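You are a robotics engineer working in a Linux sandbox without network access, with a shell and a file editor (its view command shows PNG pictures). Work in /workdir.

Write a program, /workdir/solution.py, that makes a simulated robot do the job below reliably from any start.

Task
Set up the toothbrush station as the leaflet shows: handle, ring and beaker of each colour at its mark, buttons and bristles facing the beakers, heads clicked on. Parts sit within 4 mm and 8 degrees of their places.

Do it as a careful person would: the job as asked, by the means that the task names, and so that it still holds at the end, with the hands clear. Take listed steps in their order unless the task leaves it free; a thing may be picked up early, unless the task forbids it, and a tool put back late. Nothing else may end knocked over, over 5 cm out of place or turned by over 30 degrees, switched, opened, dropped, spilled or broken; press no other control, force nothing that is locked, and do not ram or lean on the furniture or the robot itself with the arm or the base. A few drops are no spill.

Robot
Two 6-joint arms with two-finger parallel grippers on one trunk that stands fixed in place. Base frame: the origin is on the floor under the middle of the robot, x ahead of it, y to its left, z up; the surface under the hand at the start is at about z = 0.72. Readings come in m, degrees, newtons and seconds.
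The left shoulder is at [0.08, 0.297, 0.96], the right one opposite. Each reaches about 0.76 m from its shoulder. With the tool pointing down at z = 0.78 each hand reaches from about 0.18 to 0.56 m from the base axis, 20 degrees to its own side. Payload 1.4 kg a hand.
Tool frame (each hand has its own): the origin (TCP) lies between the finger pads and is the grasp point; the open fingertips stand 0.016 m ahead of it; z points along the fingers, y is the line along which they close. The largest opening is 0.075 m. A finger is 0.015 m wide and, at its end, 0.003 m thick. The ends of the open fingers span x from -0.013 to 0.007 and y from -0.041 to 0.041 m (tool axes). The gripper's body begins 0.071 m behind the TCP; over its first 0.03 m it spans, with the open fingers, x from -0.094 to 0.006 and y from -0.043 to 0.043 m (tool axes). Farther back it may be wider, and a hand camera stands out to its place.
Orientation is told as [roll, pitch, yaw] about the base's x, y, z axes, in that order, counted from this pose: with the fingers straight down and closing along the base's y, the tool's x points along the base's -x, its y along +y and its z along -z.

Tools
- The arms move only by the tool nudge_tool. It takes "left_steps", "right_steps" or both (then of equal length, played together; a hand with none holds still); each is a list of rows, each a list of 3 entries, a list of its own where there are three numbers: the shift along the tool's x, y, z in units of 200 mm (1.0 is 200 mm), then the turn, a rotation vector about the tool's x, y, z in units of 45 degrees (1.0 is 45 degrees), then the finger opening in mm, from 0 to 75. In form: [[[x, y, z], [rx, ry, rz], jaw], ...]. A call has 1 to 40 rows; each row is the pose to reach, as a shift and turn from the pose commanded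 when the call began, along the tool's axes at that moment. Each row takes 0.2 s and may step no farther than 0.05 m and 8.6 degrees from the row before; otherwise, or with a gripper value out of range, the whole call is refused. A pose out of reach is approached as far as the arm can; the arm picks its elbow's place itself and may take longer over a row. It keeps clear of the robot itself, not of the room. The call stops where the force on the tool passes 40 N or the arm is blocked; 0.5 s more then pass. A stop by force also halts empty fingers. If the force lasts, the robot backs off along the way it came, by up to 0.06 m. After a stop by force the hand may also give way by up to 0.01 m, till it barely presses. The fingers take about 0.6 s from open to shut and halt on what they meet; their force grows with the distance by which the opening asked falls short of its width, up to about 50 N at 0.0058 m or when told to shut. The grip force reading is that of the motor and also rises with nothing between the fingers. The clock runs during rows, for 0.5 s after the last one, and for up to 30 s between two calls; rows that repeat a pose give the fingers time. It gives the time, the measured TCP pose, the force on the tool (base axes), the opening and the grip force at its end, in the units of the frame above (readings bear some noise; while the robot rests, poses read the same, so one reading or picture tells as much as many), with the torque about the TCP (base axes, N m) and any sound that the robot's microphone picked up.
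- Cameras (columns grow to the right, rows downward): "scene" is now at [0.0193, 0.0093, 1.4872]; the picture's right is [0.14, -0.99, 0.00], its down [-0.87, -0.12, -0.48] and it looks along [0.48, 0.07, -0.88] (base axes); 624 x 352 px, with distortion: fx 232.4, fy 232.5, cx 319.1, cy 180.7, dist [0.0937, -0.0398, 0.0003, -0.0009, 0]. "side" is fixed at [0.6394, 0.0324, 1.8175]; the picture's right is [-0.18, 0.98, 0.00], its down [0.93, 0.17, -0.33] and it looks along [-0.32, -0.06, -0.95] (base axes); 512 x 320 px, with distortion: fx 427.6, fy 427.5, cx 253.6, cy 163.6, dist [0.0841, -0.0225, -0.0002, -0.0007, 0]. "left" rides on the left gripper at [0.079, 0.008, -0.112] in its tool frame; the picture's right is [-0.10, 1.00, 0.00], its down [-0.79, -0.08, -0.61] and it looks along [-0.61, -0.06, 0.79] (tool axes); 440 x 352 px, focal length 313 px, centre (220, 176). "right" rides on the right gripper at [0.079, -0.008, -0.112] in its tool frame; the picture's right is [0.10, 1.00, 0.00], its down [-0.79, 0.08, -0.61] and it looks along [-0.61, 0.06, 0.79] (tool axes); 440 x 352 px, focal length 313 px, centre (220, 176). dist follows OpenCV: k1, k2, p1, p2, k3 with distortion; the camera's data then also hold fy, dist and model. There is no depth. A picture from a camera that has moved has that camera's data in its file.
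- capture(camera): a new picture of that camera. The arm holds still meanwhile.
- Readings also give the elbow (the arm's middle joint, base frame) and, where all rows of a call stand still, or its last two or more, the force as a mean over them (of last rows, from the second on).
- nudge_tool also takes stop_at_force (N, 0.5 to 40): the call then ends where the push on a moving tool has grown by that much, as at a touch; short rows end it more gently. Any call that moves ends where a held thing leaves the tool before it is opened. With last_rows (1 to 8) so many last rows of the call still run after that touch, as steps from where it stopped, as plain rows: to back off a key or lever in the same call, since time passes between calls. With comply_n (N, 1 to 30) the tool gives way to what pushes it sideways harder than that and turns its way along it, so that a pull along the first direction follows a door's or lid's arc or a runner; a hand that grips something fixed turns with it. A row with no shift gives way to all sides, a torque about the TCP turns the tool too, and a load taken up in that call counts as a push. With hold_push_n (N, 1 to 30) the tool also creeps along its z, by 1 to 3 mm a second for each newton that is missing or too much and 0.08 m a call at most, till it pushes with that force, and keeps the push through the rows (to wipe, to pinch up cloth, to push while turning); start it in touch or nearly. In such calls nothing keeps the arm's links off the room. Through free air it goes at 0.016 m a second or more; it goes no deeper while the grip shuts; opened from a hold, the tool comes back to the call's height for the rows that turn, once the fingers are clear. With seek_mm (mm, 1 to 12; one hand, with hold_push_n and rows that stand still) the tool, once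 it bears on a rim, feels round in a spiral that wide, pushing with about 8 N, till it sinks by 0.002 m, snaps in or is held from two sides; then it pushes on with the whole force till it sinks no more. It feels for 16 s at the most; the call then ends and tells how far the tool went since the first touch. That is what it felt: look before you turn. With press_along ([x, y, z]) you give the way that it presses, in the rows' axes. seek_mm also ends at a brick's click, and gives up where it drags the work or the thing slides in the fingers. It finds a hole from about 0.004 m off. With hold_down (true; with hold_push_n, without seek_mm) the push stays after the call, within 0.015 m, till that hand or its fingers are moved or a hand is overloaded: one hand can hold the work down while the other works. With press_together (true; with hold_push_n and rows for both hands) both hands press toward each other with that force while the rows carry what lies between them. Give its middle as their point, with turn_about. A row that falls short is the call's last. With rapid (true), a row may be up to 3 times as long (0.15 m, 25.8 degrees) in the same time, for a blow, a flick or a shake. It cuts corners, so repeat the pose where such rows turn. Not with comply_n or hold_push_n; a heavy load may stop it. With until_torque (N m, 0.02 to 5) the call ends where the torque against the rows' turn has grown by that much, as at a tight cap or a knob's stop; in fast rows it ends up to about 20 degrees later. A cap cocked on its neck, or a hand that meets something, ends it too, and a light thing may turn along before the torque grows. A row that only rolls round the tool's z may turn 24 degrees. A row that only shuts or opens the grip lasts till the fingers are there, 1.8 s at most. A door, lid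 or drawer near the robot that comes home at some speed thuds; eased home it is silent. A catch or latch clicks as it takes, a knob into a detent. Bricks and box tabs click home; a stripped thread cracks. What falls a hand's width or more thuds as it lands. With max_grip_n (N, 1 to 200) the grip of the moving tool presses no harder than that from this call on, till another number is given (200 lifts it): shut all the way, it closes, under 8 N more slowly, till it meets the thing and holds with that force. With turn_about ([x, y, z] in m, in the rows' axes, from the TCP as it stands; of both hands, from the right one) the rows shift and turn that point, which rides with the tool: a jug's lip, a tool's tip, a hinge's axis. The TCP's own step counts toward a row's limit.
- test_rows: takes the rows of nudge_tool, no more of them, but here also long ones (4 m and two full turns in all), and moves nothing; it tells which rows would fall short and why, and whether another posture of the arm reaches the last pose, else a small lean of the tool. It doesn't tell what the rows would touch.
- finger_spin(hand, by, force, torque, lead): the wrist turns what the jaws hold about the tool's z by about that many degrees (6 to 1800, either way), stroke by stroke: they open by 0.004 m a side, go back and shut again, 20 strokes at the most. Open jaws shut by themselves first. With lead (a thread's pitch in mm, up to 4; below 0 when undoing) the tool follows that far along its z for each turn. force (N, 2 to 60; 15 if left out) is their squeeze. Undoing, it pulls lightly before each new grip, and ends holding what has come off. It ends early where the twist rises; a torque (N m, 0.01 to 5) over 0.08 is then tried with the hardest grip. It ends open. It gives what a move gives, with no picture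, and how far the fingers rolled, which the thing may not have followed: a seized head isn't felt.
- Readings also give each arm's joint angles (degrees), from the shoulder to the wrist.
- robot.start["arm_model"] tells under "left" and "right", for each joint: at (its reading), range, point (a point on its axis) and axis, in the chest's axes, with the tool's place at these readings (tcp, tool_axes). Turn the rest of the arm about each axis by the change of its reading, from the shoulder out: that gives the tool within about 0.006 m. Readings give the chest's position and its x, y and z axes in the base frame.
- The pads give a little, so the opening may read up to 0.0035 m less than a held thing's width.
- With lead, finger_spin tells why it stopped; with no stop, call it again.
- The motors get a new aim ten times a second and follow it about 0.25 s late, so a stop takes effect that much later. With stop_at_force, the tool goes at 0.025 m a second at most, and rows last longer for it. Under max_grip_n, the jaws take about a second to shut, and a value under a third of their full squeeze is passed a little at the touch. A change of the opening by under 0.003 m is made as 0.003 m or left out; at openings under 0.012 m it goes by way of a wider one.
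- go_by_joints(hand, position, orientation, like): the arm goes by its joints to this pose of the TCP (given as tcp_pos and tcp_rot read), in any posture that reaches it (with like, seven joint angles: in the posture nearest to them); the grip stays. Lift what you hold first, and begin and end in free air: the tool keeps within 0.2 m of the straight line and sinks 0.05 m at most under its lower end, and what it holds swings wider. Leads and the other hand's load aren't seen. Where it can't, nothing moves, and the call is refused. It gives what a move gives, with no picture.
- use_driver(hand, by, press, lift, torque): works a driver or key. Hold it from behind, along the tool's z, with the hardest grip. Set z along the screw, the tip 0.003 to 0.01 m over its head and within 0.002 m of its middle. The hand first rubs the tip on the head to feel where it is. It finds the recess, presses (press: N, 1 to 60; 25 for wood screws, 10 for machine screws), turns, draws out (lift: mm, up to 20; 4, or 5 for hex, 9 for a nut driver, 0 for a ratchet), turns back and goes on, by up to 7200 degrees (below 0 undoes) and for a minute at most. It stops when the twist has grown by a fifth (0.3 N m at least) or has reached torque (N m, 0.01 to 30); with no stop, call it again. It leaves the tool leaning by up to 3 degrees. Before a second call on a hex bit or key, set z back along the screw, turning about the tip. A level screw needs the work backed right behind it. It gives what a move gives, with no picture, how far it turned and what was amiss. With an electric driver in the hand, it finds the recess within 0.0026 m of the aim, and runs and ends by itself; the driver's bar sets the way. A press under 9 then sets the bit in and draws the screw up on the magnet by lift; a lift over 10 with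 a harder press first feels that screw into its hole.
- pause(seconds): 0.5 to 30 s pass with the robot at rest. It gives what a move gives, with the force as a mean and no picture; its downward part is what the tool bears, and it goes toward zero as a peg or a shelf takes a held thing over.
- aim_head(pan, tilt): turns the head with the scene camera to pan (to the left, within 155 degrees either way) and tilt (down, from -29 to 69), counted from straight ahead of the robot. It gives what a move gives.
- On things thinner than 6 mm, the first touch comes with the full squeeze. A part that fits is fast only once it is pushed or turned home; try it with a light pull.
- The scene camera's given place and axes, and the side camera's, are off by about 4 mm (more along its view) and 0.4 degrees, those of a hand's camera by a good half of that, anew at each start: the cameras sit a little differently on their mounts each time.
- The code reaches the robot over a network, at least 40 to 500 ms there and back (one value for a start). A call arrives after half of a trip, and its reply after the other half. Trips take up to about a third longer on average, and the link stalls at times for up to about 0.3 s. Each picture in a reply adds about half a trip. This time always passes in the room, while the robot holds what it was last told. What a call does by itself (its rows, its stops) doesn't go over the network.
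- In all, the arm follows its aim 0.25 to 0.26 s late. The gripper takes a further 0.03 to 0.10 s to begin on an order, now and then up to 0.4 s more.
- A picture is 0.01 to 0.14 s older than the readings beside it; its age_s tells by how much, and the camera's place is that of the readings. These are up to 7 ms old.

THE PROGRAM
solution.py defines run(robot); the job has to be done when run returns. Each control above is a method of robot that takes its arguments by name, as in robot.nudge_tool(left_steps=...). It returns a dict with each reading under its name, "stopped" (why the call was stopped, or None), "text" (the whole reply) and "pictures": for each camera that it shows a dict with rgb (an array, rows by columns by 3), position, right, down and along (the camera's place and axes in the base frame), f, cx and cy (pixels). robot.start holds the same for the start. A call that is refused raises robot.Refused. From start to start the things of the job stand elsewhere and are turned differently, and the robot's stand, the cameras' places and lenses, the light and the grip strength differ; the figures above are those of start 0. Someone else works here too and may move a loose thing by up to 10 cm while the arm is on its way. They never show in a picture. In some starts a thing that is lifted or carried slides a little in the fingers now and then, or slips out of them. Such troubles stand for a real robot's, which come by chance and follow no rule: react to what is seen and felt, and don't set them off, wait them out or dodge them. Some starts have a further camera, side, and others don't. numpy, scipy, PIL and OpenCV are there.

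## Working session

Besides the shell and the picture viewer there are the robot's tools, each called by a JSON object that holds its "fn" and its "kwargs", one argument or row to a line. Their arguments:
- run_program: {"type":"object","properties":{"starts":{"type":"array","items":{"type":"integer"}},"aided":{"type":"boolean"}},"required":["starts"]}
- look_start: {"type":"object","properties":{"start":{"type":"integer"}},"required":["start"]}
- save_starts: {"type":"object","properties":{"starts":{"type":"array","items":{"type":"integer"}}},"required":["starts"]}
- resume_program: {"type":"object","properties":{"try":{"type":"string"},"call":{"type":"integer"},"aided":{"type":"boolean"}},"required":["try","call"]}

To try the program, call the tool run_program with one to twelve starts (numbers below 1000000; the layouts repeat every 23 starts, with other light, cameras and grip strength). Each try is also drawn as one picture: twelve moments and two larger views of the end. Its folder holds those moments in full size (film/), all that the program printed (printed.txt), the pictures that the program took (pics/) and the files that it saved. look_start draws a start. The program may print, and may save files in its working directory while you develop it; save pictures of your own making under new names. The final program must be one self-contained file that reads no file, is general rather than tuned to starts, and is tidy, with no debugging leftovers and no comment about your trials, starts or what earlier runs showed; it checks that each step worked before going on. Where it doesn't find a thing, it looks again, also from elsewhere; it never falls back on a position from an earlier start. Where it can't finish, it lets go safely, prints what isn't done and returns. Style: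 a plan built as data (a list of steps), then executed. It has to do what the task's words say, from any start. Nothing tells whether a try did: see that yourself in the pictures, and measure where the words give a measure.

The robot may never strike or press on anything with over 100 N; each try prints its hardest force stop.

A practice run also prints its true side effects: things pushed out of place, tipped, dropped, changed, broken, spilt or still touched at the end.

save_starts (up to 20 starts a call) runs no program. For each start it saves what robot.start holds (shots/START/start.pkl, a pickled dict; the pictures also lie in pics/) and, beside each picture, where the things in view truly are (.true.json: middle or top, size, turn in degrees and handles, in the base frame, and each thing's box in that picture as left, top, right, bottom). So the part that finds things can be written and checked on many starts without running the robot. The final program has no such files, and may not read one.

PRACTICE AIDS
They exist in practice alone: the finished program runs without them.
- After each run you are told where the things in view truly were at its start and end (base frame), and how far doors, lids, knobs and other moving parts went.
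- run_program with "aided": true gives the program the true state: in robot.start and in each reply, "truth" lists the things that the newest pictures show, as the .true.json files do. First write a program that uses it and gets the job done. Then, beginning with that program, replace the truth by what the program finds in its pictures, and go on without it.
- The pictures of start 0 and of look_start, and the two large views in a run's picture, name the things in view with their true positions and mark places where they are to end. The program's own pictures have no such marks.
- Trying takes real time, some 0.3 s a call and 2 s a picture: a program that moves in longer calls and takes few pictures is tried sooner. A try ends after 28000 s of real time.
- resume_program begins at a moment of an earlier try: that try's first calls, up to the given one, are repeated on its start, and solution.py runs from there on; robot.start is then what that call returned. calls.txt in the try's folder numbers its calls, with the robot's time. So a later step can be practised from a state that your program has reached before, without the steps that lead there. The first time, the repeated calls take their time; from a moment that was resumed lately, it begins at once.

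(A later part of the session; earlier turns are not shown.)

{"fn": "run_program", "kwargs": {
  "starts": [308,302,303,307,311,331],
  "aided": true
}}

```text
start 308: the program ran to its end; ended at 98 s after 45 calls; force stops 0; side effects: none; picture: runs/038_start308/film.png
truly, at the start (base frame, m): toothbrush station base middle [0.505, 0.104, 0.737], turned -100.0 degrees; blue brush handle middle [0.62, 0.384, 0.796], turned -90.0 degrees; blue marker ring middle [0.44, 0.446, 0.729], turned -90.0 degrees; pink brush handle middle [0.62, 0.508, 0.796], turned -90.0 degrees; pink marker ring middle [0.402, 0.349, 0.729], turned -89.0 degrees; green brush handle middle [0.62, 0.322, 0.796], turned -90.0 degrees; green marker ring middle [0.483, 0.485, 0.729], turned 25.0 degrees; yellow brush handle middle [0.62, 0.446, 0.796], turned -90.0 degrees; yellow marker ring middle [0.468, 0.401, 0.729], turned -70.0 degrees; blue rinsing beaker middle [0.535, -0.27, 0.764], turned -90.0 degrees; pink rinsing beaker middle [0.44, -0.16, 0.764], turned -90.0 degrees; green rinsing beaker middle [0.535, -0.16, 0.764], turned -90.0 degrees; yellow rinsing beaker middle [0.44, -0.27, 0.764], turned -90.0 degrees; mint toothpaste dispenser middle [0.628, -0.29, 0.779], turned -90.0 degrees; sand timer middle [0.628, -0.215, 0.766], turned -90.0 degrees; orange toothpaste dispenser middle [0.628, -0.14, 0.779], turned -90.0 degrees
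truly, at the end (base frame, m): toothbrush station base middle [0.453, 0.097, 0.737], turned -90.0 degrees; blue brush handle middle [0.62, 0.384, 0.796], turned -90.0 degrees; blue marker ring middle [0.44, 0.446, 0.729], turned -90.0 degrees; pink brush handle middle [0.62, 0.508, 0.796], turned -90.0 degrees; pink marker ring middle [0.402, 0.349, 0.729], turned -89.0 degrees; green brush handle middle [0.62, 0.322, 0.796], turned -90.0 degrees; green marker ring middle [0.483, 0.485, 0.729], turned 25.0 degrees; yellow brush handle middle [0.62, 0.446, 0.796], turned -90.0 degrees; yellow marker ring middle [0.468, 0.401, 0.729], turned -70.0 degrees; blue rinsing beaker middle [0.535, -0.27, 0.764], turned -90.0 degrees; pink rinsing beaker middle [0.44, -0.16, 0.764], turned -90.0 degrees; green rinsing beaker middle [0.535, -0.16, 0.764], turned -90.0 degrees; yellow rinsing beaker middle [0.44, -0.27, 0.764], turned -90.0 degrees; mint toothpaste dispenser middle [0.628, -0.29, 0.779], turned -90.0 degrees; sand timer middle [0.628, -0.215, 0.766], turned -90.0 degrees; orange toothpaste dispenser middle [0.628, -0.14, 0.779], turned -90.0 degrees
real 112s cpu 8s

start 302: the program ran to its end; ended at 94 s after 42 calls; force stops 0; side effects: none; picture: runs/038_start302/film.png
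truly, at the start (base frame, m): toothbrush station base middle [0.532, 0.045, 0.737], turned 61.0 degrees; blue brush handle middle [0.62, 0.334, 0.796], turned -90.0 degrees; blue marker ring middle [0.4, 0.42, 0.729], turned 125.0 degrees; pink brush handle middle [0.62, 0.458, 0.796], turned -90.0 degrees; pink marker ring middle [0.483, 0.262, 0.729], turned -115.0 degrees; green brush handle middle [0.62, 0.272, 0.796], turned -90.0 degrees; green marker ring middle [0.491, 0.45, 0.729], turned 93.0 degrees; yellow brush handle middle [0.62, 0.396, 0.796], turned -90.0 degrees; yellow marker ring middle [0.411, 0.328, 0.729], turned -18.0 degrees; blue rinsing beaker middle [0.526, -0.319, 0.764], turned -92.0 degrees; pink rinsing beaker middle [0.434, -0.206, 0.764], turned -92.0 degrees; green rinsing beaker middle [0.529, -0.209, 0.764], turned -92.0 degrees; yellow rinsing beaker middle [0.431, -0.316, 0.764], turned -92.0 degrees; mint toothpaste dispenser middle [0.619, -0.341, 0.779], turned -92.0 degrees; sand timer middle [0.621, -0.267, 0.766], turned -92.0 degrees; orange toothpaste dispenser middle [0.623, -0.192, 0.779], turned -92.0 degrees
truly, at the end (base frame, m): toothbrush station base middle [0.451, 0.051, 0.737], turned -90.0 degrees; blue brush handle middle [0.62, 0.334, 0.796], turned -90.0 degrees; blue marker ring middle [0.4, 0.42, 0.729], turned 125.0 degrees; pink brush handle middle [0.62, 0.458, 0.796], turned -90.0 degrees; green brush handle middle [0.62, 0.272, 0.796], turned -90.0 degrees; green marker ring middle [0.491, 0.45, 0.729], turned 93.0 degrees; yellow brush handle middle [0.62, 0.396, 0.796], turned -90.0 degrees; yellow marker ring middle [0.411, 0.328, 0.729], turned -18.0 degrees; blue rinsing beaker middle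 [0.526, -0.319, 0.764], turned -92.0 degrees; pink rinsing beaker middle [0.434, -0.206, 0.764], turned -92.0 degrees; green rinsing beaker middle [0.529, -0.209, 0.764], turned -92.0 degrees; yellow rinsing beaker middle [0.431, -0.316, 0.764], turned -92.0 degrees; mint toothpaste dispenser middle [0.619, -0.341, 0.779], turned -92.0 degrees; sand timer middle [0.621, -0.267, 0.766], turned -92.0 degrees; orange toothpaste dispenser middle [0.623, -0.192, 0.779], turned -92.0 degrees; brush head middle [0.523, 0.458, 0.76], turned -90.0 degrees
real 110s cpu 7s

start 303: the program ran to its end; ended at 124 s after 57 calls; force stops 0; side effects: none; picture: runs/038_start303/film.png
truly, at the start (base frame, m): toothbrush station base middle [0.41, -0.101, 0.737], turned -139.0 degrees; blue brush handle middle [0.52, 0.184, 0.796], turned -90.0 degrees; blue marker ring middle [0.312, 0.245, 0.729], turned -132.0 degrees; pink brush handle middle [0.52, 0.308, 0.796], turned -90.0 degrees; pink marker ring middle [0.32, 0.125, 0.729], turned -172.0 degrees; green brush handle middle [0.52, 0.122, 0.796], turned -90.0 degrees; green marker ring middle [0.316, 0.309, 0.729], turned -55.0 degrees; yellow brush handle middle [0.52, 0.246, 0.796], turned -90.0 degrees; yellow marker ring middle [0.358, 0.158, 0.729], turned -54.0 degrees; blue rinsing beaker middle [0.435, -0.47, 0.764], turned -90.0 degrees; pink rinsing beaker middle [0.34, -0.36, 0.764], turned -90.0 degrees; green rinsing beaker middle [0.435, -0.36, 0.764], turned -90.0 degrees; yellow rinsing beaker middle [0.34, -0.47, 0.764], turned -90.0 degrees; mint toothpaste dispenser middle [0.528, -0.49, 0.779], turned -90.0 degrees; sand timer middle [0.528, -0.415, 0.766], turned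 -90.0 degrees; orange toothpaste dispenser middle [0.528, -0.34, 0.779], turned -90.0 degrees
truly, at the end (base frame, m): toothbrush station base middle [0.371, -0.08, 0.737], turned -94.0 degrees; blue brush handle middle [0.52, 0.184, 0.796], turned -90.0 degrees; blue marker ring middle [0.312, 0.245, 0.729], turned -132.0 degrees; pink brush handle middle [0.52, 0.308, 0.796], turned -90.0 degrees; pink marker ring middle [0.32, 0.125, 0.729], turned -172.0 degrees; green brush handle middle [0.52, 0.122, 0.796], turned -90.0 degrees; green marker ring middle [0.316, 0.309, 0.729], turned -55.0 degrees; yellow brush handle middle [0.52, 0.246, 0.796], turned -90.0 degrees; yellow marker ring middle [0.358, 0.158, 0.729], turned -54.0 degrees; blue rinsing beaker middle [0.435, -0.47, 0.764], turned -90.0 degrees; pink rinsing beaker middle [0.34, -0.36, 0.764], turned -90.0 degrees; green rinsing beaker middle [0.435, -0.36, 0.764], turned -90.0 degrees; yellow rinsing beaker middle [0.34, -0.47, 0.764], turned -90.0 degrees; mint toothpaste dispenser middle [0.528, -0.49, 0.779], turned -90.0 degrees; sand timer middle [0.528, -0.415, 0.766], turned -90.0 degrees; orange toothpaste dispenser middle [0.528, -0.34, 0.779], turned -90.0 degrees
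real 139s cpu 10s

start 307: the program ran to its end; ended at 131 s after 60 calls; force stops 0; side effects: none; picture: runs/038_start307/film.png
truly, at the start (base frame, m): toothbrush station base middle [0.514, 0.111, 0.737], turned -91.0 degrees; blue brush handle middle [0.62, 0.384, 0.796], turned -90.0 degrees; blue marker ring middle [0.486, 0.467, 0.729], turned 70.0 degrees; pink brush handle middle [0.62, 0.508, 0.796], turned -90.0 degrees; pink marker ring middle [0.44, 0.322, 0.729], turned -90.0 degrees; green brush handle middle [0.62, 0.322, 0.796], turned -90.0 degrees; green marker ring middle [0.484, 0.503, 0.729], turned -11.0 degrees; yellow brush handle middle [0.62, 0.446, 0.796], turned -90.0 degrees; yellow marker ring middle [0.424, 0.362, 0.729], turned 102.0 degrees; blue rinsing beaker middle [0.533, -0.27, 0.764], turned -87.0 degrees; pink rinsing beaker middle [0.433, -0.164, 0.764], turned -87.0 degrees; green rinsing beaker middle [0.528, -0.16, 0.764], turned -87.0 degrees; yellow rinsing beaker middle [0.438, -0.274, 0.764], turned -87.0 degrees; mint toothpaste dispenser middle [0.627, -0.286, 0.779], turned -87.0 degrees; sand timer middle [0.623, -0.211, 0.766], turned -87.0 degrees; orange toothpaste dispenser middle [0.62, -0.136, 0.779], turned -87.0 degrees
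truly, at the end (base frame, m): toothbrush station base middle [0.459, 0.094, 0.737], turned -87.0 degrees; blue brush handle middle [0.62, 0.384, 0.796], turned -90.0 degrees; blue marker ring middle [0.486, 0.467, 0.729], turned 70.0 degrees; pink brush handle middle [0.62, 0.508, 0.796], turned -90.0 degrees; pink marker ring middle [0.44, 0.322, 0.729], turned -90.0 degrees; green brush handle middle [0.62, 0.322, 0.796], turned -90.0 degrees; green marker ring middle [0.484, 0.503, 0.729], turned -11.0 degrees; yellow brush handle middle [0.62, 0.446, 0.796], turned -90.0 degrees; yellow marker ring middle [0.424, 0.362, 0.729], turned 102.0 degrees; blue rinsing beaker middle [0.533, -0.27, 0.764], turned -87.0 degrees; pink rinsing beaker middle [0.433, -0.164, 0.764], turned -87.0 degrees; green rinsing beaker middle [0.528, -0.16, 0.764], turned -87.0 degrees; yellow rinsing beaker middle [0.438, -0.274, 0.764], turned -87.0 degrees; mint toothpaste dispenser middle [0.627, -0.286, 0.779], turned -87.0 degrees; sand timer middle [0.623, -0.211, 0.766], turned -87.0 degrees; orange toothpaste dispenser middle [0.62, -0.136, 0.779], turned -87.0 degrees
real 157s cpu 10s

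start 311: the program ran to its end; ended at 88 s after 43 calls; force stops 0; side effects: none; picture: runs/038_start311/film.png
truly, at the start (base frame, m): toothbrush station base middle [0.545, 0.096, 0.737], turned -103.0 degrees; blue brush handle middle [0.62, 0.384, 0.796], turned -90.0 degrees; blue marker ring middle [0.417, 0.423, 0.729], turned -81.0 degrees; pink brush handle middle [0.62, 0.508, 0.796], turned -90.0 degrees; pink marker ring middle [0.432, 0.34, 0.729], turned -100.0 degrees; green brush handle middle [0.62, 0.322, 0.796], turned -90.0 degrees; green marker ring middle [0.447, 0.477, 0.729], turned 101.0 degrees; yellow brush handle middle [0.62, 0.446, 0.796], turned -90.0 degrees; yellow marker ring middle [0.461, 0.402, 0.729], turned 162.0 degrees; blue rinsing beaker middle [0.535, -0.27, 0.764], turned -90.0 degrees; pink rinsing beaker middle [0.44, -0.16, 0.764], turned -90.0 degrees; green rinsing beaker middle [0.535, -0.16, 0.764], turned -90.0 degrees; yellow rinsing beaker middle [0.44, -0.27, 0.764], turned -90.0 degrees; mint toothpaste dispenser middle [0.628, -0.29, 0.779], turned -90.0 degrees; sand timer middle [0.628, -0.215, 0.766], turned -90.0 degrees; orange toothpaste dispenser middle [0.628, -0.14, 0.779], turned -90.0 degrees
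truly, at the end (base frame, m): toothbrush station base middle [0.445, 0.096, 0.737], turned -89.0 degrees; blue brush handle middle [0.62, 0.384, 0.796], turned -90.0 degrees; blue marker ring middle [0.417, 0.423, 0.729], turned -81.0 degrees; pink brush handle middle [0.62, 0.508, 0.796], turned -90.0 degrees; pink marker ring middle [0.432, 0.34, 0.729], turned -100.0 degrees; green brush handle middle [0.62, 0.322, 0.796], turned -90.0 degrees; green marker ring middle [0.447, 0.477, 0.729], turned 101.0 degrees; yellow brush handle middle [0.62, 0.446, 0.796], turned -90.0 degrees; yellow marker ring middle [0.461, 0.402, 0.729], turned 162.0 degrees; blue rinsing beaker middle [0.535, -0.27, 0.764], turned -90.0 degrees; pink rinsing beaker middle [0.44, -0.16, 0.764], turned -90.0 degrees; green rinsing beaker middle [0.535, -0.16, 0.764], turned -90.0 degrees; yellow rinsing beaker middle [0.44, -0.27, 0.764], turned -90.0 degrees; mint toothpaste dispenser middle [0.628, -0.29, 0.779], turned -90.0 degrees; sand timer middle [0.628, -0.215, 0.766], turned -90.0 degrees; orange toothpaste dispenser middle [0.628, -0.14, 0.779], turned -90.0 degrees
real 104s cpu 8s

start 331: the program ran to its end; ended at 103 s after 45 calls; force stops 0; side effects: none; picture: runs/038_start331/film.png
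truly, at the start (base frame, m): toothbrush station base middle [0.505, 0.104, 0.737], turned -100.0 degrees; blue brush handle middle [0.62, 0.384, 0.796], turned -90.0 degrees; blue marker ring middle [0.44, 0.446, 0.729], turned -90.0 degrees; pink brush handle middle [0.62, 0.508, 0.796], turned -90.0 degrees; pink marker ring middle [0.402, 0.349, 0.729], turned -89.0 degrees; green brush handle middle [0.62, 0.322, 0.796], turned -90.0 degrees; green marker ring middle [0.483, 0.485, 0.729], turned 25.0 degrees; yellow brush handle middle [0.62, 0.446, 0.796], turned -90.0 degrees; yellow marker ring middle [0.468, 0.401, 0.729], turned -70.0 degrees; blue rinsing beaker middle [0.535, -0.27, 0.764], turned -90.0 degrees; pink rinsing beaker middle [0.44, -0.16, 0.764], turned -90.0 degrees; green rinsing beaker middle [0.535, -0.16, 0.764], turned -90.0 degrees; yellow rinsing beaker middle [0.44, -0.27, 0.764], turned -90.0 degrees; mint toothpaste dispenser middle [0.628, -0.29, 0.779], turned -90.0 degrees; sand timer middle [0.628, -0.215, 0.766], turned -90.0 degrees; orange toothpaste dispenser middle [0.628, -0.14, 0.779], turned -90.0 degrees
truly, at the end (base frame, m): toothbrush station base middle [0.455, 0.107, 0.737], turned -90.0 degrees; blue brush handle middle [0.62, 0.384, 0.796], turned -90.0 degrees; blue marker ring middle [0.44, 0.446, 0.729], turned -90.0 degrees; pink brush handle middle [0.62, 0.508, 0.796], turned -90.0 degrees; pink marker ring middle [0.402, 0.349, 0.729], turned -89.0 degrees; green brush handle middle [0.62, 0.322, 0.796], turned -90.0 degrees; green marker ring middle [0.483, 0.485, 0.729], turned 25.0 degrees; yellow brush handle middle [0.62, 0.446, 0.796], turned -90.0 degrees; yellow marker ring middle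 [0.468, 0.401, 0.729], turned -70.0 degrees; blue rinsing beaker middle [0.535, -0.27, 0.764], turned -90.0 degrees; pink rinsing beaker middle [0.44, -0.16, 0.764], turned -90.0 degrees; green rinsing beaker middle [0.535, -0.16, 0.764], turned -90.0 degrees; yellow rinsing beaker middle [0.44, -0.27, 0.764], turned -90.0 degrees; mint toothpaste dispenser middle [0.628, -0.29, 0.779], turned -90.0 degrees; sand timer middle [0.628, -0.215, 0.766], turned -90.0 degrees; orange toothpaste dispenser middle [0.628, -0.14, 0.779], turned -90.0 degrees
real 118s cpu 8s
```

```bash
cd /workdir && for s in 308 302 303 307 311 331; do echo "-- $s"; grep -E "base grip|width|carried|set |^!|Not done" runs/038_start$s/say.txt; done; echo; grep -E "base grip|width|carried|set |^!|Not done" runs/037_start308/say.txt | head -12; cat runs/037_start308/calls.txt | sed -n 30,48p | cut -c1-200
```

```text
-- 308
   base grip left 44.0 [8] 10 10 [460. 100.] -89.99999999999999
   width 43.9
   carried [455.1 102.  727. ] -89.99709519322211 1.2456194273110668 43.9
   set [455.5 105.3 720. ] -90.41368112877883 0.5248559319490066
-- 302
   base grip left 44.0 [0] 53 53 [460.  50.] -89.99999999999999
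   width 43.7
   carried [455.6  53.6 728.5] -89.85676403310622 1.2729939875794862 43.7
   set [456.2  53.3 720.7] -90.01572455288047 0.15943742104892197
-- 303
   base grip right 44.0 [1] 24 24 [370. -80.] -95.0
   width 43.7
   carried [369.2 -81.  731.2] -95.07341103966907 0.28821911962858154 43.7
   set [367.5 -82.1 720.8] -94.83338120994972 0.45971730402883226
-- 307
   base grip left 44.0 [8] 10 10 [460. 110.] -89.99999999999999
! turn the base to the front the base is no longer where it was #34
   base grip left 24 [36] 25 25 [460.  90.] -90.00000000000001
   width 23.7
   carried [483.4  94.4 722. ] -88.04997106389595 3.8492739389584667 23.7
   set [457.   94.8 720.8] -86.83098248490678 0.6329442561098836
-- 311
   base grip left 24 [34] 17 17 [460. 100.] -89.99999999999999
   width 23.8
   carried [498.1  99.6 723.2] -89.99026313345082 7.233623612418885 23.8
   set [453.1 101.3 721.2] -88.60514917247005 0.8528972826253386
-- 331
   base grip left 44.0 [8] 10 10 [460. 100.] -89.99999999999999
   width 43.9
   carried [455.3 102.5 725.6] -89.80097199475507 1.0174877515086829 43.9
   set [455.7 106.1 721.1] -89.92508751401903 0.6237591011156373

   base grip left 44.0 10 10 [460. 100.] -90.00000000000001
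   width 43.9
   carried [479.   83.9 772.8] -89.76162279777175 6.041735777740205
   set [447.9 111.1 722.3] -90.0947658686013 0.29229276994081477
! turn the base to the front the base is not where it was set down #48
! turn the base to the front the base is not to be seen #55
! turn the base to the front the base is not to be seen #61
! turn the base to the front the base is not to be seen #67
! turn the base to the front the base is not to be seen #73
! turn the base to the front the base is not to be seen #79
! turn the base to the front the base is not to be seen #85
== set in the blue handle 0 156s
30 56.9 s nudge_tool
31 57.0 s capture
32 60.1 s nudge_tool
33 65.5 s nudge_tool
34 65.7 s capture
35 67.7 s nudge_tool
36 71.2 s nudge_tool
37 74.0 s nudge_tool
38 75.6 s nudge_tool
39 81.3 s nudge_tool
40 87.7 s nudge_tool
41 90.0 s nudge_tool
42 96.1 s nudge_tool
43 100.1 s nudge_tool
44 103.9 s nudge_tool
45 106.7 s nudge_tool
46 109.0 s nudge_tool
47 113.0 s nudge_tool
48 113.2 s capture
```

```bash
cd /workdir && cat src/f_cell.py
```

```text
# ---------------------------------------------------------------------------- the work cell

SEARCH_X, SEARCH_Y = (180, 820), (-620, 620)
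MAP_CELL = 5.
STANDING, SLIGHT = spread(sigmas(.7, 25, 6, 2.5)), spread(sigmas(.3, .3, .4, .4))

Grip = collections.namedtuple('Grip', 'width opening squeeze pad heights tilts room')
Grip.__doc__ = """The point pad (tool x and z) takes the part's axis at one of the heights, with one
of the tilts. The fingers come opened by opening beyond the part's width, and like that much room."""

Kind = collections.namedtuple('Kind', 'shape hand racked rims lean grip')
Kind.__doc__ = """hand is 0 for the left and 1 for the right, and racked the height up to which a rack
hides the part. On the way down to its seat it has to pass the rims, tipped by lean (degrees toward
x and y)."""

KINDS = {
    'handle': Kind(handle_shape, 0, 22, (24,), (-4, -4),
                   Grip(23.6, 20, 45, (-4, 4), (72, 78, 66), (34, 40, 46, 52), 6)),
    'ring': Kind(ring_shape, 0, 0, (27, 8.5), (0, 0),
                 Grip(18.2, 12, 25, (3, 14.4), (3,), (20, 28, 36, 12, 44, 4, -6), 3)),
    'head': Kind(head_shape, 0, 0, (18,), (0, 0),
                 Grip(13.4, 20, 45, (-2, 7), (16,), (36, 44, 52, 28, 60), 6)),
    'dispenser': Kind(dispenser_shape, 1, 22, (24,), (0, -5),
                      Grip(21.7, 18, 45, (-3, 7), (97,), (56, 62, 68, 74), 6)),
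    'timer': Kind(timer_shape, 1, 14, (24,), (0, -5),
                  Grip(25.3, 18, 30, (-3, 8.5), (72,), (62, 68, 56, 74, 80), 6)),
    'beaker': Kind(beaker_shape, 1, 0, (6,), (0, 0),
                   Grip(52.3, 22, 25, (-5, 2), (58, 50), (40, 48, 32, 56, 24), 6)),
}


class Part(Body):
    """A part of the station; it is known once it has been found in a picture."""

    def __init__(self, belief, kind, colour, shape):
        super().__init__(belief, None, np.eye(4), np.zeros(6), shape, f'{colour} {kind}'.strip())
        self.kind, self.colour = kind, colour
        self.known, self.placed = False, False
        self.has_front = kind in ('base', 'handle', 'head')

    @property
    def sunk(self):
        """Up to this height a rack may hide the part."""
        return KINDS[self.kind].racked or -np.inf if self.kind in KINDS and not self.parent else -np.inf


def held_opposite(view, body):
    """If a body is a part in the hand opposite to the camera."""
    return isinstance(body, Part) and isinstance(body.parent, Tool) and body.parent is not view.camera.parent


class Cell:
    """The robot and what it knows of the table."""

    def __init__(self, robot):
        self.robot, self.belief, self.attempt = robot, Belief(), 0
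        self.time = 0
        self.arms = [Arm(self, 'left'), Arm(self, 'right')]
        self.base = Part(self.belief, 'base', '', base_shape())
        colours = dict(dispenser=('mint', 'orange'), timer=('sand',))
        self.parts = [Part(self.belief, name, colour, kind.shape(colour))
                      for name, kind in KINDS.items() for colour in colours.get(name, BRUSH_COLOURS)]
        self.trays = [Part(self.belief, 'tray', arm.name, tray_shape(hand))
                      for hand, arm in enumerate(self.arms)]
        self.trunk, self.earlier, self.snaps = trunk_solids(), [], 0
        self.map_axes = [np.arange(*span, MAP_CELL) for span in (SEARCH_X, SEARCH_Y)]
        self.room = np.zeros([len(axis) for axis in self.map_axes])
        self.wall, self.brink = np.zeros((0, 3)), np.zeros((0, 2))

    def part(self, kind, colour):
        return next(part for part in self.parts if (part.kind, part.colour) == (kind, colour))

    def station(self):
        """The base, with the handles and beakers that show where it is when it is shaded or covered."""
        return [self.base] + [part for part in self.parts if part.kind in ('handle', 'beaker') and part.placed]

    def waiting(self, arm):
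        """The parts that this hand has still to set in."""
        return [part for part in self.parts if self.arms[KINDS[part.kind].hand] is arm and not part.placed]

    def bodies(self):
        grippers = [body for arm in self.arms for body in (arm.palm, *arm.fingers)]
        return [part for part in (self.base, *self.trays, *self.parts) if part.known] + grippers

    def cloud(self, ignore):
        """Points on everything that is known."""
        return np.concatenate([self.wall] + [carry(body.pose, body.shape.cloud)
                                             for body in self.bodies() if body not in ignore])

    def call(self, control, **arguments):
        reply = getattr(self.robot, control)(**arguments)
        for arm in self.arms:
            arm.take(reply)
        self.time = reply['time_s']
        self.snaps += 'snap' in reply['text'] or 'click' in reply['text']
        return reply

    def whim(self, count):
        """Random costs that make a repeated attempt choose other poses than the one before."""
        return np.random.default_rng(self.attempt).normal(size=count) * .6 * (self.attempt > 0)

    # -- looking

    def fit(self, view, body, extra):
        doubt = body.doubt(view.camera) + extra
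        distance = np.linalg.norm(body.pose[:3, 3] - view.camera.pose[:3, 3])
        wide = np.sqrt(np.trace(doubt[3:, 3:])) * view.focal / distance > 2.5
        peeping = held_opposite(view, body) and body.shape.high[0] < 10
        fit = view.track(body, view.search(body, doubt) if wide else np.zeros(6), doubt, 1.5 if peeping else 3.)
        fit.surprise = fit.small @ np.linalg.solve(doubt, fit.small)
        return fit

    def observe(self, view, body, leeway=None):
        """Measures a body in a picture: True if seen, False if missing, None if out of sight.

        leeway is the covariance of a motion that may have happened unnoticed.
        """
        fit = self.fit(view, body, SLIGHT)
        least = 100 if body in (self.base, *self.trays) else 12
        needed = 28 if held_opposite(view, body) and body.shape.high[0] >= 10 else 1.5 * least
        if leeway is not None and (fit.share < .7 or fit.surprise > 16):
            loose = self.fit(view, body, leeway + SLIGHT)
            gain = loose.share - fit.share
            if (loose.count >= max(needed, .6 * fit.count) and loose.share > .75
                    and loose.surprise < 20 and (gain > .2 or fit.surprise > 16 and gain > -.03)):
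                body.loosen(leeway)
                fit = loose
        if fit.count < least:
            return None
        if fit.share < .6 or fit.surprise > 40:
            return False
        self.belief.fuse(body.against(view.camera), fit.information, fit.pull)
        return True

    def is_gone(self, view, part):
        """If a picture shows the place of a part without it."""
        fit = self.fit(view, part, SLIGHT)
        return fit.count >= 12 and (fit.share < .55 or fit.surprise > 40)

    def leeway(self, part):
        """The covariance of what may happen to a part between two looks."""
        if isinstance(part, Fixture):
            return None
        if isinstance(part.parent, Tool):
            return spread(sigmas(0, 0, 0, 4)) + spread(np.array([.3 * DEG, 6 * DEG, .3 * DEG, 2, .1, 2]),
                                                       inverse(part.local))
        if part is self.base and len(self.station()) > 1:
            return spread(sigmas(.1, .5, 1.2, .2))
        if part in (self.base, *self.trays):
            return spread(sigmas(.1, 4, 8, .2))
        return spread(sigmas(1.5, .3, .3, 1) if part.placed else sigmas(1, 12, 6, 2))

    def look(self, arm, *parts):
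        """Takes a picture and measures the base and the parts; tells for each if it was seen."""
        self.view = view = arm.capture()
        if self.base.known and not arm.balanced:
            around = grid(np.arange(-160, 161, 5), np.arange(-75, 76, 5), (PLATE_TOP,))
            arm.white = arm.white * view.whiten(view.project(self.base.pose, around), .25)
            pose = self.base.pose @ motion(view.search(self.base, self.base.doubt(view.camera)))
            arm.white = arm.white * view.balance(self.base, pose)
        seen = {part: self.observe(view, part, self.leeway(part)) if part.known else None
                for part in dict.fromkeys((self.base, *parts))}
        arm.balanced |= bool(seen[self.base])
        return seen

    def detect(self, view, part):
        """Searches a whole picture for a part that stands on the table or on a tray."""
        places = grid(*self.map_axes, (TABLE + 4,))
        places = places[view.within(view.project(shift(z=part.shape.centre[2]), places), 0)]
        poses, best = frame(places) @ turn(-90), (0, None)
        merit = view.promise(part, poses)
        poses, merit = poses[merit > .1], merit[merit > .1]
        for earlier in self.earlier if len(poses) else ():
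            merit += .6 * earlier.promise(part, poses)
        for pose, promise in peaks(poses, merit, 3):
            part.restart(None, pose, STANDING)
            fit = self.fit(view, part, 0)
            pose = pose @ motion(fit.small)
            agreement = view.scores(part, pose, pose[None])[0]
            if fit.count >= 12 and fit.share > .6 and agreement > .4:
                best = max(best, (fit.share + agreement + promise, pose), key=lambda pair: pair[0])
        if best[0]:
            part.restart(None, upright(best[1]), STANDING)
            self.stand(part)
            part.known = bool(self.observe(view, part))
            view.bodies, view.maps = self.bodies(), {}
        return part.known

    def stand(self, part):
        """Takes in that a part stands upright on the table or on a tray."""
        pose = upright(part.pose)
        pose[2, 3] = TABLE + TRAY_FLOOR - (part.kind == 'ring')
        part.assume(None, pose, sigmas(.7, np.inf, np.inf, 2.5))

    def chart(self, view):
        """Maps the free room round each place, the table's near brink, and the leaflet behind."""
        wood = np.float32(likeness(view.rgb, 'wood') > .4)
        view.paint(wood, self.base.pose, Solid(None, box(*np.c_[self.base.shape.low - 8,
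                                                                self.base.shape.high + 8])), 1)
        bare = pick_pixels(wood, view.project(np.eye(4), grid(*self.map_axes, (TABLE,))))
        bare = cv2.medianBlur(np.uint8(bare > .5).reshape(self.room.shape), 3)
        xs, ys = self.map_axes
        farthest = (bare * xs[:, None]).max(0)
        self.wall = np.array([(x + 10, y, z) for x, y in zip(farthest[::2], ys[::2])
                              for z in TABLE + np.arange(0, 300, 15) if x > 500]).reshape(-1, 3)
        self.brink = np.c_[median_filter(np.where(bare, xs[:, None], xs[-1]).min(0), 25), ys]
        free = bare | (xs[:, None] < np.median(self.brink[:, 0]) + 15)
        self.room = MAP_CELL * (cv2.distanceTransform(free, cv2.DIST_L2, 5)
                                - cv2.distanceTransform(1 - free, cv2.DIST_L2, 5))
        self.earlier = [view.frozen()]

    def room_at(self, points):
        cells = (points[..., :2] - [SEARCH_X[0], SEARCH_Y[0]]) / MAP_CELL
        return pick_pixels(self.room, cells[..., ::-1], cv2.BORDER_REPLICATE)

    # -- searching

    def overview(self, pan=0., tilt=60.):
        """Finds the base roughly with the head's camera, and charts the table."""
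        for arm in self.arms:
            arm.park()
        self.call('aim_head', pan=pan, tilt=tilt)
        picture = self.robot.capture(camera='scene')['pictures']['scene']
        view = View(picture, Fixture(self.belief, None, picture_pose(picture)), WHITE, [])
        places = grid(np.arange(240, 700, 10), np.arange(-300, 300, 10), (TABLE,))
        view.whiten(view.project(np.eye(4), places[(places[:, 0] > 330) & (places[:, 0] < 600)]), .06)
        poses = (frame(places)[:, None] @ turn(np.arange(0, 360, 8))).reshape(-1, 4, 4)
        self.base.known = False
        for pose, _ in peaks(poses, view.promise(self.base, poses), 1):
            self.base.restart(None, pose, spread(sigmas(.1, 5, 8, .5)))
            pose = pose @ motion(view.search(self.base, self.base.doubt(None)))
            self.base.restart(None, frame((*pose[:2, 3], TABLE)) @ turn(heading(pose)),
                              spread(sigmas(.1, 3, 7, .5)))
            self.base.known = True
            view.balance(self.base, self.base.pose)
            self.chart(view)
        return view

    def view_from_above(self, arm, point, swing=0., distance=340.):
        """Brings a hand's camera high over a point; swing turns it off the arm's own bearing."""
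        outward = np.degrees(np.arctan2(point[1] - SHOULDER[1] * arm.side, point[0] - SHOULDER[0]))
        return arm.visit(arm.vantages(
            np.array([point]), (distance, distance + 40), (45, 55, 65, 75, 85),
            lambda bearing, far, elevation: abs(wrap(bearing - outward - swing)) / 40
            + abs(elevation - 55) / 30 + far / 100, self.bodies()))

    def measure_base(self, arm, swings):
        """Looks at the base and at the hand's own fingers, which calibrates that arm."""
        seen = False
        for swing in swings:
            if self.view_from_above(arm, self.base.pose[:3, 3], swing * arm.side, 320.):
                look = self.look(arm, *self.station(), *arm.fingers)
                seen |= any(look[body] for body in self.station())
        return seen

    def search(self, arm, parts, spots):
        """Looks at one spot after another till all of the parts are found."""
        for x, y in spots:
            if all(part.known for part in parts):
                break
            if self.view_from_above(arm, np.array([x, y, TABLE + 30])):
                self.look(arm, *parts)
                for part in parts:
                    if not part.known:
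                        self.detect(self.view, part)
                self.earlier.append(self.view.frozen())
        return all(part.known for part in parts)

    def measure_tray(self, hand):
        """Places a tray by the parts in its rack, then measures it with all that lies on it."""
        arm, tray = self.arms[hand], self.trays[hand]
        parts = self.waiting(arm)
        racked = [part.pose[:2, 3] for part in parts if part.kind in ('handle', 'dispenser')]
        tray.restart(None, shift(*np.mean(racked, 0), TABLE) @ turn(-90) @ shift(0, -RACK_Y[hand]),
                     spread(sigmas(.5, 2, 5, 2)))
        tray.known = True
        if self.view_from_above(arm, carry(tray.pose, np.array([[0., -70, 0]]))[0]):
            tray.known = self.look(arm, tray, *parts)[tray] is not False
```

```bash
cd /workdir && cat t52.py && cat sim.py && cat t53.py && cat patch.py
```

```text
from sim import *
k,colour=int(sys.argv[1]),sys.argv[2]
c,R=make(k)
for a in c.arms: a.park()
r=base_route(c); b=r[-1] if len(r) else c.base.pose; c.base.local=b
for part in c.parts:
    if part.kind=='ring' and part.colour==colour: break
    part.restart(holder_of(c,part)[0],holder_of(c,part)[1],spread(sigmas(1,1,1,1))); part.placed=True
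arm=c.arms[0]; start=upright(part.pose)
print(part.pose[:3,3], [(p.colour,p.pose[:2,3]) for p in c.parts if p.kind=='ring' and not p.placed])
yaws=np.arange(-180,180,20)
print('    ',*[f'{y:8d}' for y in yaws])
for tilt in (-20,-12,-6,4,12,20,28,36,44):
    row=''
    for yaw in yaws:
        g=Grasp(part,3,tilt,yaw-heading(start)); t=g.local
        path=start@np.stack([backed_off(t,APPROACH),backed_off(t,8),t,t,t,shift(z=30)@t])
        jaws=np.array([g.opening]*3+[(g.opening+g.width)/2,g.width,g.width])
        s=arm.slack(path).min(); gap=arm.clearance(path,jaws,(part,),floor_height=-np.inf)
        row+=f' {s:4.0f}/{gap.min():3.0f}' if s>-30 else '        .'
    print(f'{tilt:4d}',row)
# offline kinematic run of the planners on the saved layouts
from dev import *
import dev, traceback
LAY=pickle.load(open('layouts.pkl','rb'))
VERB=[False]; CUR=[0]
def say(*a):
    if VERB[0]: print(*a)
    pass
dev.say=say
class Fake:
    def __init__(s,k):
        s.start=pickle.load(open(f'shots/{k}/start.pkl','rb')); s.rep={x:v for x,v in s.start.items() if x!='pictures'}; s.t=0; s.pics=0; s.grip={}; s.trace=[]
    def nudge_tool(s,**a):
        for n in('left','right'):
            if n+'_steps' not in a: continue
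            arm=[x for x in s.cell.arms if x.name==n][0]; P0=arm.reading_in(s.rep); last=P0
            for r in a[n+'_steps']:
                P=P0@motion(np.r_[np.array(r[1])*45*DEG,np.array(r[0])*200]); w=between(last,P); last=P
                assert np.linalg.norm(w[3:])<50 and np.linalg.norm(w[:3])<8.6*DEG,('row too long',w)
            s.t+=.2*len(a[n+'_steps'])+.8
            s.rep[n+'_tcp_pos']=P[:3,3]/1000; s.rep[n+'_tcp_rot']=Rotation.from_matrix((P@FINGERS_DOWN)[:3,:3]).as_euler('xyz',degrees=True)
            s.rep[n+'_width']=(r[2] if r[2]>0 else s.grip.get(n,0))/1000
        return dict(s.rep,stopped=None,text='snap',time_s=s.t)
def make(k,base=None):
    R=Fake(k); c=Cell(R); R.cell=c; CUR[0]=R; T=LAY[k]
    for p in [c.base]+c.parts:
        t=[t for n,t in T.items() if p.kind in n and p.colour in n]
        if p.kind=='head':
            h=c.part('handle',p.colour); p.local=frame((hx-92,y0+222+62*BRUSH_COLOURS.index(p.colour),725))@turn(-90)
        else: t=t[0]; p.local=frame([t['centre'][0]*1e3,t['centre'][1]*1e3,t['foot_top_z'][0]*1e3])@turn(t['yaw'])
        p.known=True
        if p.name=='yellow handle':
            hs=[c.part('handle',x).pose[:3,3] for x in BRUSH_COLOURS]; hx=np.median([h[0] for h in hs]); y0=round((np.mean([h[1] for h in hs])-315)/50)*50
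    for h,t in enumerate(c.trays): t.local=frame((hx-90,y0+315*(1-2*h),720))@turn(-90); t.known=True
    if base is not None: c.base.local=frame((*base[:2],720))@turn(base[2])
    X,Y=np.meshgrid(*c.map_axes,indexing='ij'); c.hx,c.y0=hx,y0
    bare=np.uint8((X>hx-265)&~((abs(Y-y0)>178)&(abs(Y-y0)<456)&(X>hx-237)&(X<hx+62))&~((abs(Y-y0+50)<215)&(X>hx+85+(160+y0-Y)*.16))&(X<hx+330))
    loc=carry(inverse(c.base.pose),np.c_[X.ravel(),Y.ravel(),X.ravel()*0+720]); bare|=(abs(loc[:,:2])<BASE_HALF+8).all(1).reshape(X.shape)
    bare|=X<hx-260
    c.room=MAP_CELL*(cv2.distanceTransform(bare,cv2.DIST_L2,5)-cv2.distanceTransform(1-bare,cv2.DIST_L2,5))
    far=(bare*X).max(0); c.wall=np.array([(x+10,y,z) for x,y in zip(far[::2],c.map_axes[1][::2]) for z in TABLE+np.arange(0,300,15) if x>500])
    c.brink=np.c_[c.map_axes[1]*0+hx-275,c.map_axes[1]]
    def look(arm,*parts): R.pics+=1; return {p:True for p in (c.base,*parts)}
    c.look=look; c.observe=lambda *a:True; c.view=None
    return c,R
_pg=dev.plan_grasp
def pg(cell,arm,part,seat=None):
    g=_pg(cell,arm,part,seat_of(cell,part) if seat is None else seat)
    if g is None: cell.robot.trace.append('NOGRASP'); return g
    cell.robot.grip[arm.name]=g.width; cell.robot.trace.append(f'{part.colour[:1]}{part.kind[:4]} t{g.tilt} y{g.yaw:.0f}>{g.yaw+g.twist:.0f}'); return g
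dev.plan_grasp=pg
if __name__=='__main__':
  for k in map(int,sys.argv[1:]):
    c,R=make(k); t0=time.process_time()
    for a in c.arms: a.park()
    for part in c.parts:
        arm=c.arms[KINDS[part.kind].hand]
        try: pick(c,arm,part); place(c,arm,part)
        except Trouble as e:
            print('  !',k,part.name,e); arm.held=None; arm.jaw=75
        part.restart(holder_of(c,part)[0],holder_of(c,part)[1],spread(sigmas(1,1,1,1))); part.placed=True
    print(k,f'{R.t:.0f}s {R.pics} pics cpu {time.process_time()-t0:.0f}',' | '.join(R.trace))
from sim import *
VERB[0]=False
dev.Placing.lower=lambda s: s.arm.creep(s.command(0))
dev.rock_loose=lambda *a: None
for k in map(int,sys.argv[1:]):
    c,R=make(k)
    for a in c.arms: a.park()
    r=base_route(c); b=r[-1] if len(r) else c.base.pose; c.base.local=b
    for part in c.parts:
        arm=c.arms[0]
        if part.kind=='ring':
            for c.attempt in range(4):
                p0=part.pose[:3,3].copy()
                try: pick(c,arm,part); place(c,arm,part); break
                except Trouble as e: print('  !',k,part.name,e,p0,part.pose[:3,3]); arm.held=None; arm.jaw=75
            c.attempt=0
        if part.kind in('ring','handle'):
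            part.restart(holder_of(c,part)[0],holder_of(c,part)[1],spread(sigmas(1,1,1,1))); part.placed=True
    print(k,R.trace)


# ======================= development logging
import pickle, copy, time, traceback
np.set_printoptions(precision=1, suppress=True, linewidth=200)
LOG = dict(views=[], calls=[]); TRUTH = {}; T0 = time.time(); NOTE = ['']
def say(*a): print(*a, flush=True)
class Spy:
    def __init__(s, r): s.r, s.start, s.Refused, s.n = r, r.start, r.Refused, 0
    def __getattr__(s, k):
        def f(**a):
            rep = getattr(s.r, k)(**a); s.n += 1
            for t in rep.get('truth', ()) if isinstance(rep.get('truth', ()), (list, tuple)) else rep['truth']['things']: TRUTH[t['name']] = t
            if k == 'capture': LOG['pic'] = rep['pictures'][a['camera']]
            else:
                LOG['calls'].append((s.n, k, {x: v for x, v in a.items() if 'steps' not in x}, {x: v for x, v in rep.items() if x not in ('pictures', 'truth')}, [arm.command.copy() for arm in CELL[0].arms]))
                if rep.get('stopped'): say(f'   #{s.n} STOPPED', rep['stopped'])
                for w in ('thud', 'click', 'crack', 'sound', 'heard'):
                    if w in rep['text'].lower(): say(f'   #{s.n} SOUND', [l for l in rep['text'].split('\n') if w in l.lower()]); break
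            return rep
        return f
CELL = []
def truth_of(part):
    for n, t in TRUTH.items():
        if part.kind in n and (part.colour in n): return frame([t['centre'][0]*1e3, t['centre'][1]*1e3, t['foot_top_z'][0]*1e3]) @ turn(t['yaw']), t
    return None, None
def snapshot(view):
    return dict(n=CELL[0].robot.n, note=NOTE[0], pic=LOG.get('pic'), cam=view.camera.pose.copy(), white=[a.white for a in CELL[0].arms if a.camera is view.camera],
                bodies=[(b.name, b.pose.copy(), getattr(b, 'kind', ''), getattr(b, 'colour', ''), [a.side for a in CELL[0].arms if b is a.palm] + [s for a in CELL[0].arms for f, s in zip(a.fingers, (1, -1)) if f is b], b.parent is view.camera.parent) for b in CELL[0].bodies()])
_init, _look, _observe, _fit, _detect, _overview = Cell.__init__, Cell.look, Cell.observe, Cell.fit, Cell.detect, Cell.overview
def init(self, robot): CELL.append(self); _init(self, Spy(robot))
LINE = []
def fit(self, view, body, extra):
    f = _fit(self, view, body, extra); LOG['fit'] = f; return f
def observe(self, view, body, moved=None):
    before = body.pose.copy(); fits = []
    def fit2(v, b, e): f = _fit(self, v, b, e); fits.append(f); return f
    self.fit = fit2; r = _observe(self, view, body, moved); del self.fit
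    if r is not None:
        s = f"{body.name}{'' if r else ' MISS'} " + '/'.join(f'n{f.count} {f.share:.2f} x{f.surprise:.0f}' for f in fits) + f' d{np.linalg.norm(fits[-1].small[3:]):.1f}'
        LINE.append(s)
    return r
def look(self, arm, *parts):
    flush(); r = _look(self, arm, *parts); LOG['views'].append(snapshot(self.view))
    say(f' #{self.robot.n} v{len(LOG["views"])-1} {arm.name[0].upper()}:', '; '.join(LINE)); LINE.clear(); return r
def flush():
    if LINE: say('    +', '; '.join(LINE)); LINE.clear()
def detect(self, view, part):
    r = _detect(self, view, part); LINE.clear()
    if r:
        t = truth_of(part)[0]; say('    found', part.name, part.pose[:3, 3], round(heading(part.pose)), '' if t is None else f'err {part.pose[:3, 3]-t[:3, 3]}')
        LOG['views'][-1] = snapshot(view)
    return r
def overview(self, *a, **k):
    v = _overview(self, *a, **k); LOG['views'].append(snapshot(v)); t = truth_of(self.base)[0]
    say('overview', self.base.known, self.base.pose[:3, 3], round(heading(self.base.pose)), '' if t is None else f'err {self.base.pose[:3, 3]-t[:3, 3]}'); return v
Cell.__init__, Cell.look, Cell.observe, Cell.detect, Cell.overview = init, look, observe, detect, overview
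_run = run
def run(robot):
    try: _run(robot)
    except Exception: flush(); say(traceback.format_exc()[-1500:])
    finally:
        flush(); LOG.pop('pic', 0); LOG.pop('fit', 0)
        if CELL: LOG['room'] = CELL[0].room
        pickle.dump(LOG, open('log.pkl', 'wb')); say(f'real {time.time()-T0:.0f}s cpu {time.process_time():.0f}s')
QUIET = [False]
_say = say
def say(*a):
    open('say.txt', 'a').write(' '.join(map(str, a)) + '\n')
    if str(a[0]).startswith(('Traceback', 'real')): _say(*a)
_say2 = say
def say(*a):
    if a[0] == '==': NOTE[0] = a[1]
    _say2(*a)
```

```bash
cd /workdir && sed -n 95,187p src/b_shapes.py
```

```text
                   Solid('hole', box((x - 12.35, x + 12.35), (POCKET_Y - 10.3, POCKET_Y + 10.3), film))]
    return Shape(solids)


def tray_shape(hand):
    """The left tray (0) has a rack, a row of pegs and a row of studs; the right one a rack."""
    (x, y), lip = TRAY_HALF, (0, LIP_TOP)
    solids = [Solid('tray', box((LIP_WIDTH - x, x - LIP_WIDTH), (LIP_WIDTH - y, y - LIP_WIDTH),
                                (0, 1))),
              Solid('tray', box((-RACK_HALF[hand], RACK_HALF[hand]),
                                (RACK_Y[hand] - 20, RACK_Y[hand] + 20), (TRAY_FLOOR, RACK_TOP)))]
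    for side in (-1, 1):
        solids += [Solid('tray', box((side * x, side * (x - LIP_WIDTH)), (3 - y, y - 3), lip)),
                   Solid('tray', box((3 - x, x - 3), (side * y, side * (y - LIP_WIDTH)), lip))]
    for across in (-93, -31, 31, 93) if hand == 0 else ():
        solids += [Solid(None, lathe([(TRAY_FLOOR, r), (TRAY_FLOOR + h, r)], across, along)[::4])
                   for along, r, h in ((-90, 4, 4), (-5, 1.6, 14))]
    return Shape(solids, grain=2.)


def handle_shape(colour):
    button = lathe([(9.5, 5.5), (10.7, 5.5)])[:, [0, 2, 1]] * [1, -1, 1] + [0, 0, 83.6]
    return Shape([Solid(colour, bevelled([(0, 10.8, 8.6, 4.4), (1.5, 11.9, 9.7, 5),
                                          (SHOULDER_Z - 2, 11.9, 9.7, 5), (SHOULDER_Z, 10.5, 8.3, 4.5)])),
                  Solid('white', button),
                  Solid('white', lathe([(SHOULDER_Z, 5.4), (COLLAR_TOP, 5.4)])),
                  Solid(None, lathe([(COLLAR_TOP, 2.2), (SHAFT_TOP, 2.2)]))])


def ring_shape(colour):
    return Shape([Solid(colour, lathe([(0, 8.9), (.6, 9.5), (7.4, 9.5), (RING_HEIGHT, 8.9)]))])


def head_shape(_):
    neck, brush = 35.5, 47.5
    return Shape([Solid('white', lathe([(0, 6.85), (.6, 7.25), (6, 7.3), (14, 7.05), (24, 5.4), (neck, 3.2)])),
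                  Solid('white', lathe([(neck, 3.2), (brush, 2.75)])),
                  Solid('white', np.r_[box((-5, 5), (-2, 2), (brush + 1, 69)), box((-4, 4), (-2, 2), (brush, 70))]),
                  Solid('white', box((-4.4, 4.4), (-11.7, -2), (49.5, 68)))])


def dispenser_shape(colour):
    return Shape([Solid('white', lathe([(0, 13), (32, 13)])),
                  Solid(colour, lathe([(32, 12.7), (83.5, 12.7)])),
                  Solid('white', lathe([(83.5, 13), (87.8, 13), (89.8, 10.9)])),
                  Solid('white', lathe([(89.8, 10.9), (106, 10.9), (108, 8.9)]))])


def timer_shape(_):
    return Shape([Solid('cork', lathe([(0, 13), (5.7, 13)])),
                  Solid('sand', lathe([(7.7, 6.8), (14, 8.45), (26, 7.9), (33.5, 2)])),
                  Solid('cork', lathe([(76.3, 13), (81, 13), (82, 12)]))])


def beaker_shape(colour):
    return Shape([Solid(colour, lathe([(0, 22.6), (1, 23.6), (77, 27.3), (78, 26.3)]))])


FINGERTIP = np.array([6.2, 0., 14.4])


def finger_shape(side):
    """A finger in the tool's axes, with its pad at y = 0."""
    tip = [(6.2, 0, 14.4), (6.3, 3.2, 14.4), (-5, 0, 14.6), (-5.25, 1.9, 14.6)]
    kink = [(6.6, .2, -7.5), (4.9, 7.6, -7.5), (-23.8, .3, -7.5), (-25.9, 4.5, -7.5)]
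    knee = [(6.8, 3.9, -45), (5.4, 22.4, -45), (-55.9, 2.45, -45), (-56.2, 23.2, -45)]
    root = [(6.6, 24, -53), *box((-72, 9), (4, 24), (-66,))]
    return Shape([Solid(colour, np.array(points) * [1, side, 1]) for colour, points in
                  (('dark', tip + kink), ('dark', kink + knee), (None, knee + root))])


def camera_mount(side):
    along, right = unit(np.array([-.6088, -.060 * side, .791])), np.array([-.098 * side, .9952, 0])
    down = unit(np.cross(along, right))
    return frame((79.5, 7.8 * side, -112), np.c_[np.cross(down, along), down, along])


def palm_shape(side):
    """The gripper's body, its motor, the camera and its stalk, in the tool's axes."""
    camera = carry(camera_mount(side), box((-15, 15), (-15, 15), (-28, -.5)))
    stalk = np.r_[box((70, 85), (-12, 12), (-145, -125)), box((-15,), (-12, 12), (-150, -130))]
    return Shape([Solid(None, box((-94, 7), (-48, 48), (-101, -67))),
                  Solid(None, lathe([(-200, 34), (-101, 34)], -44)),
                  Solid(None, camera), Solid(None, stalk)])


def trunk_solids():
    """The robot's own cross beam, mast and shoulder posts, with the margin that it keeps."""
    return [Solid(None, box((-50, 160), (-440, 440), (780, 864))),
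            *(Solid(None, lathe([(800, 68), (top, 68)], x, y))
              for x, y, top in ((60, 300, 1045), (60, -300, 1045), (0, 0, 1500)))]
```

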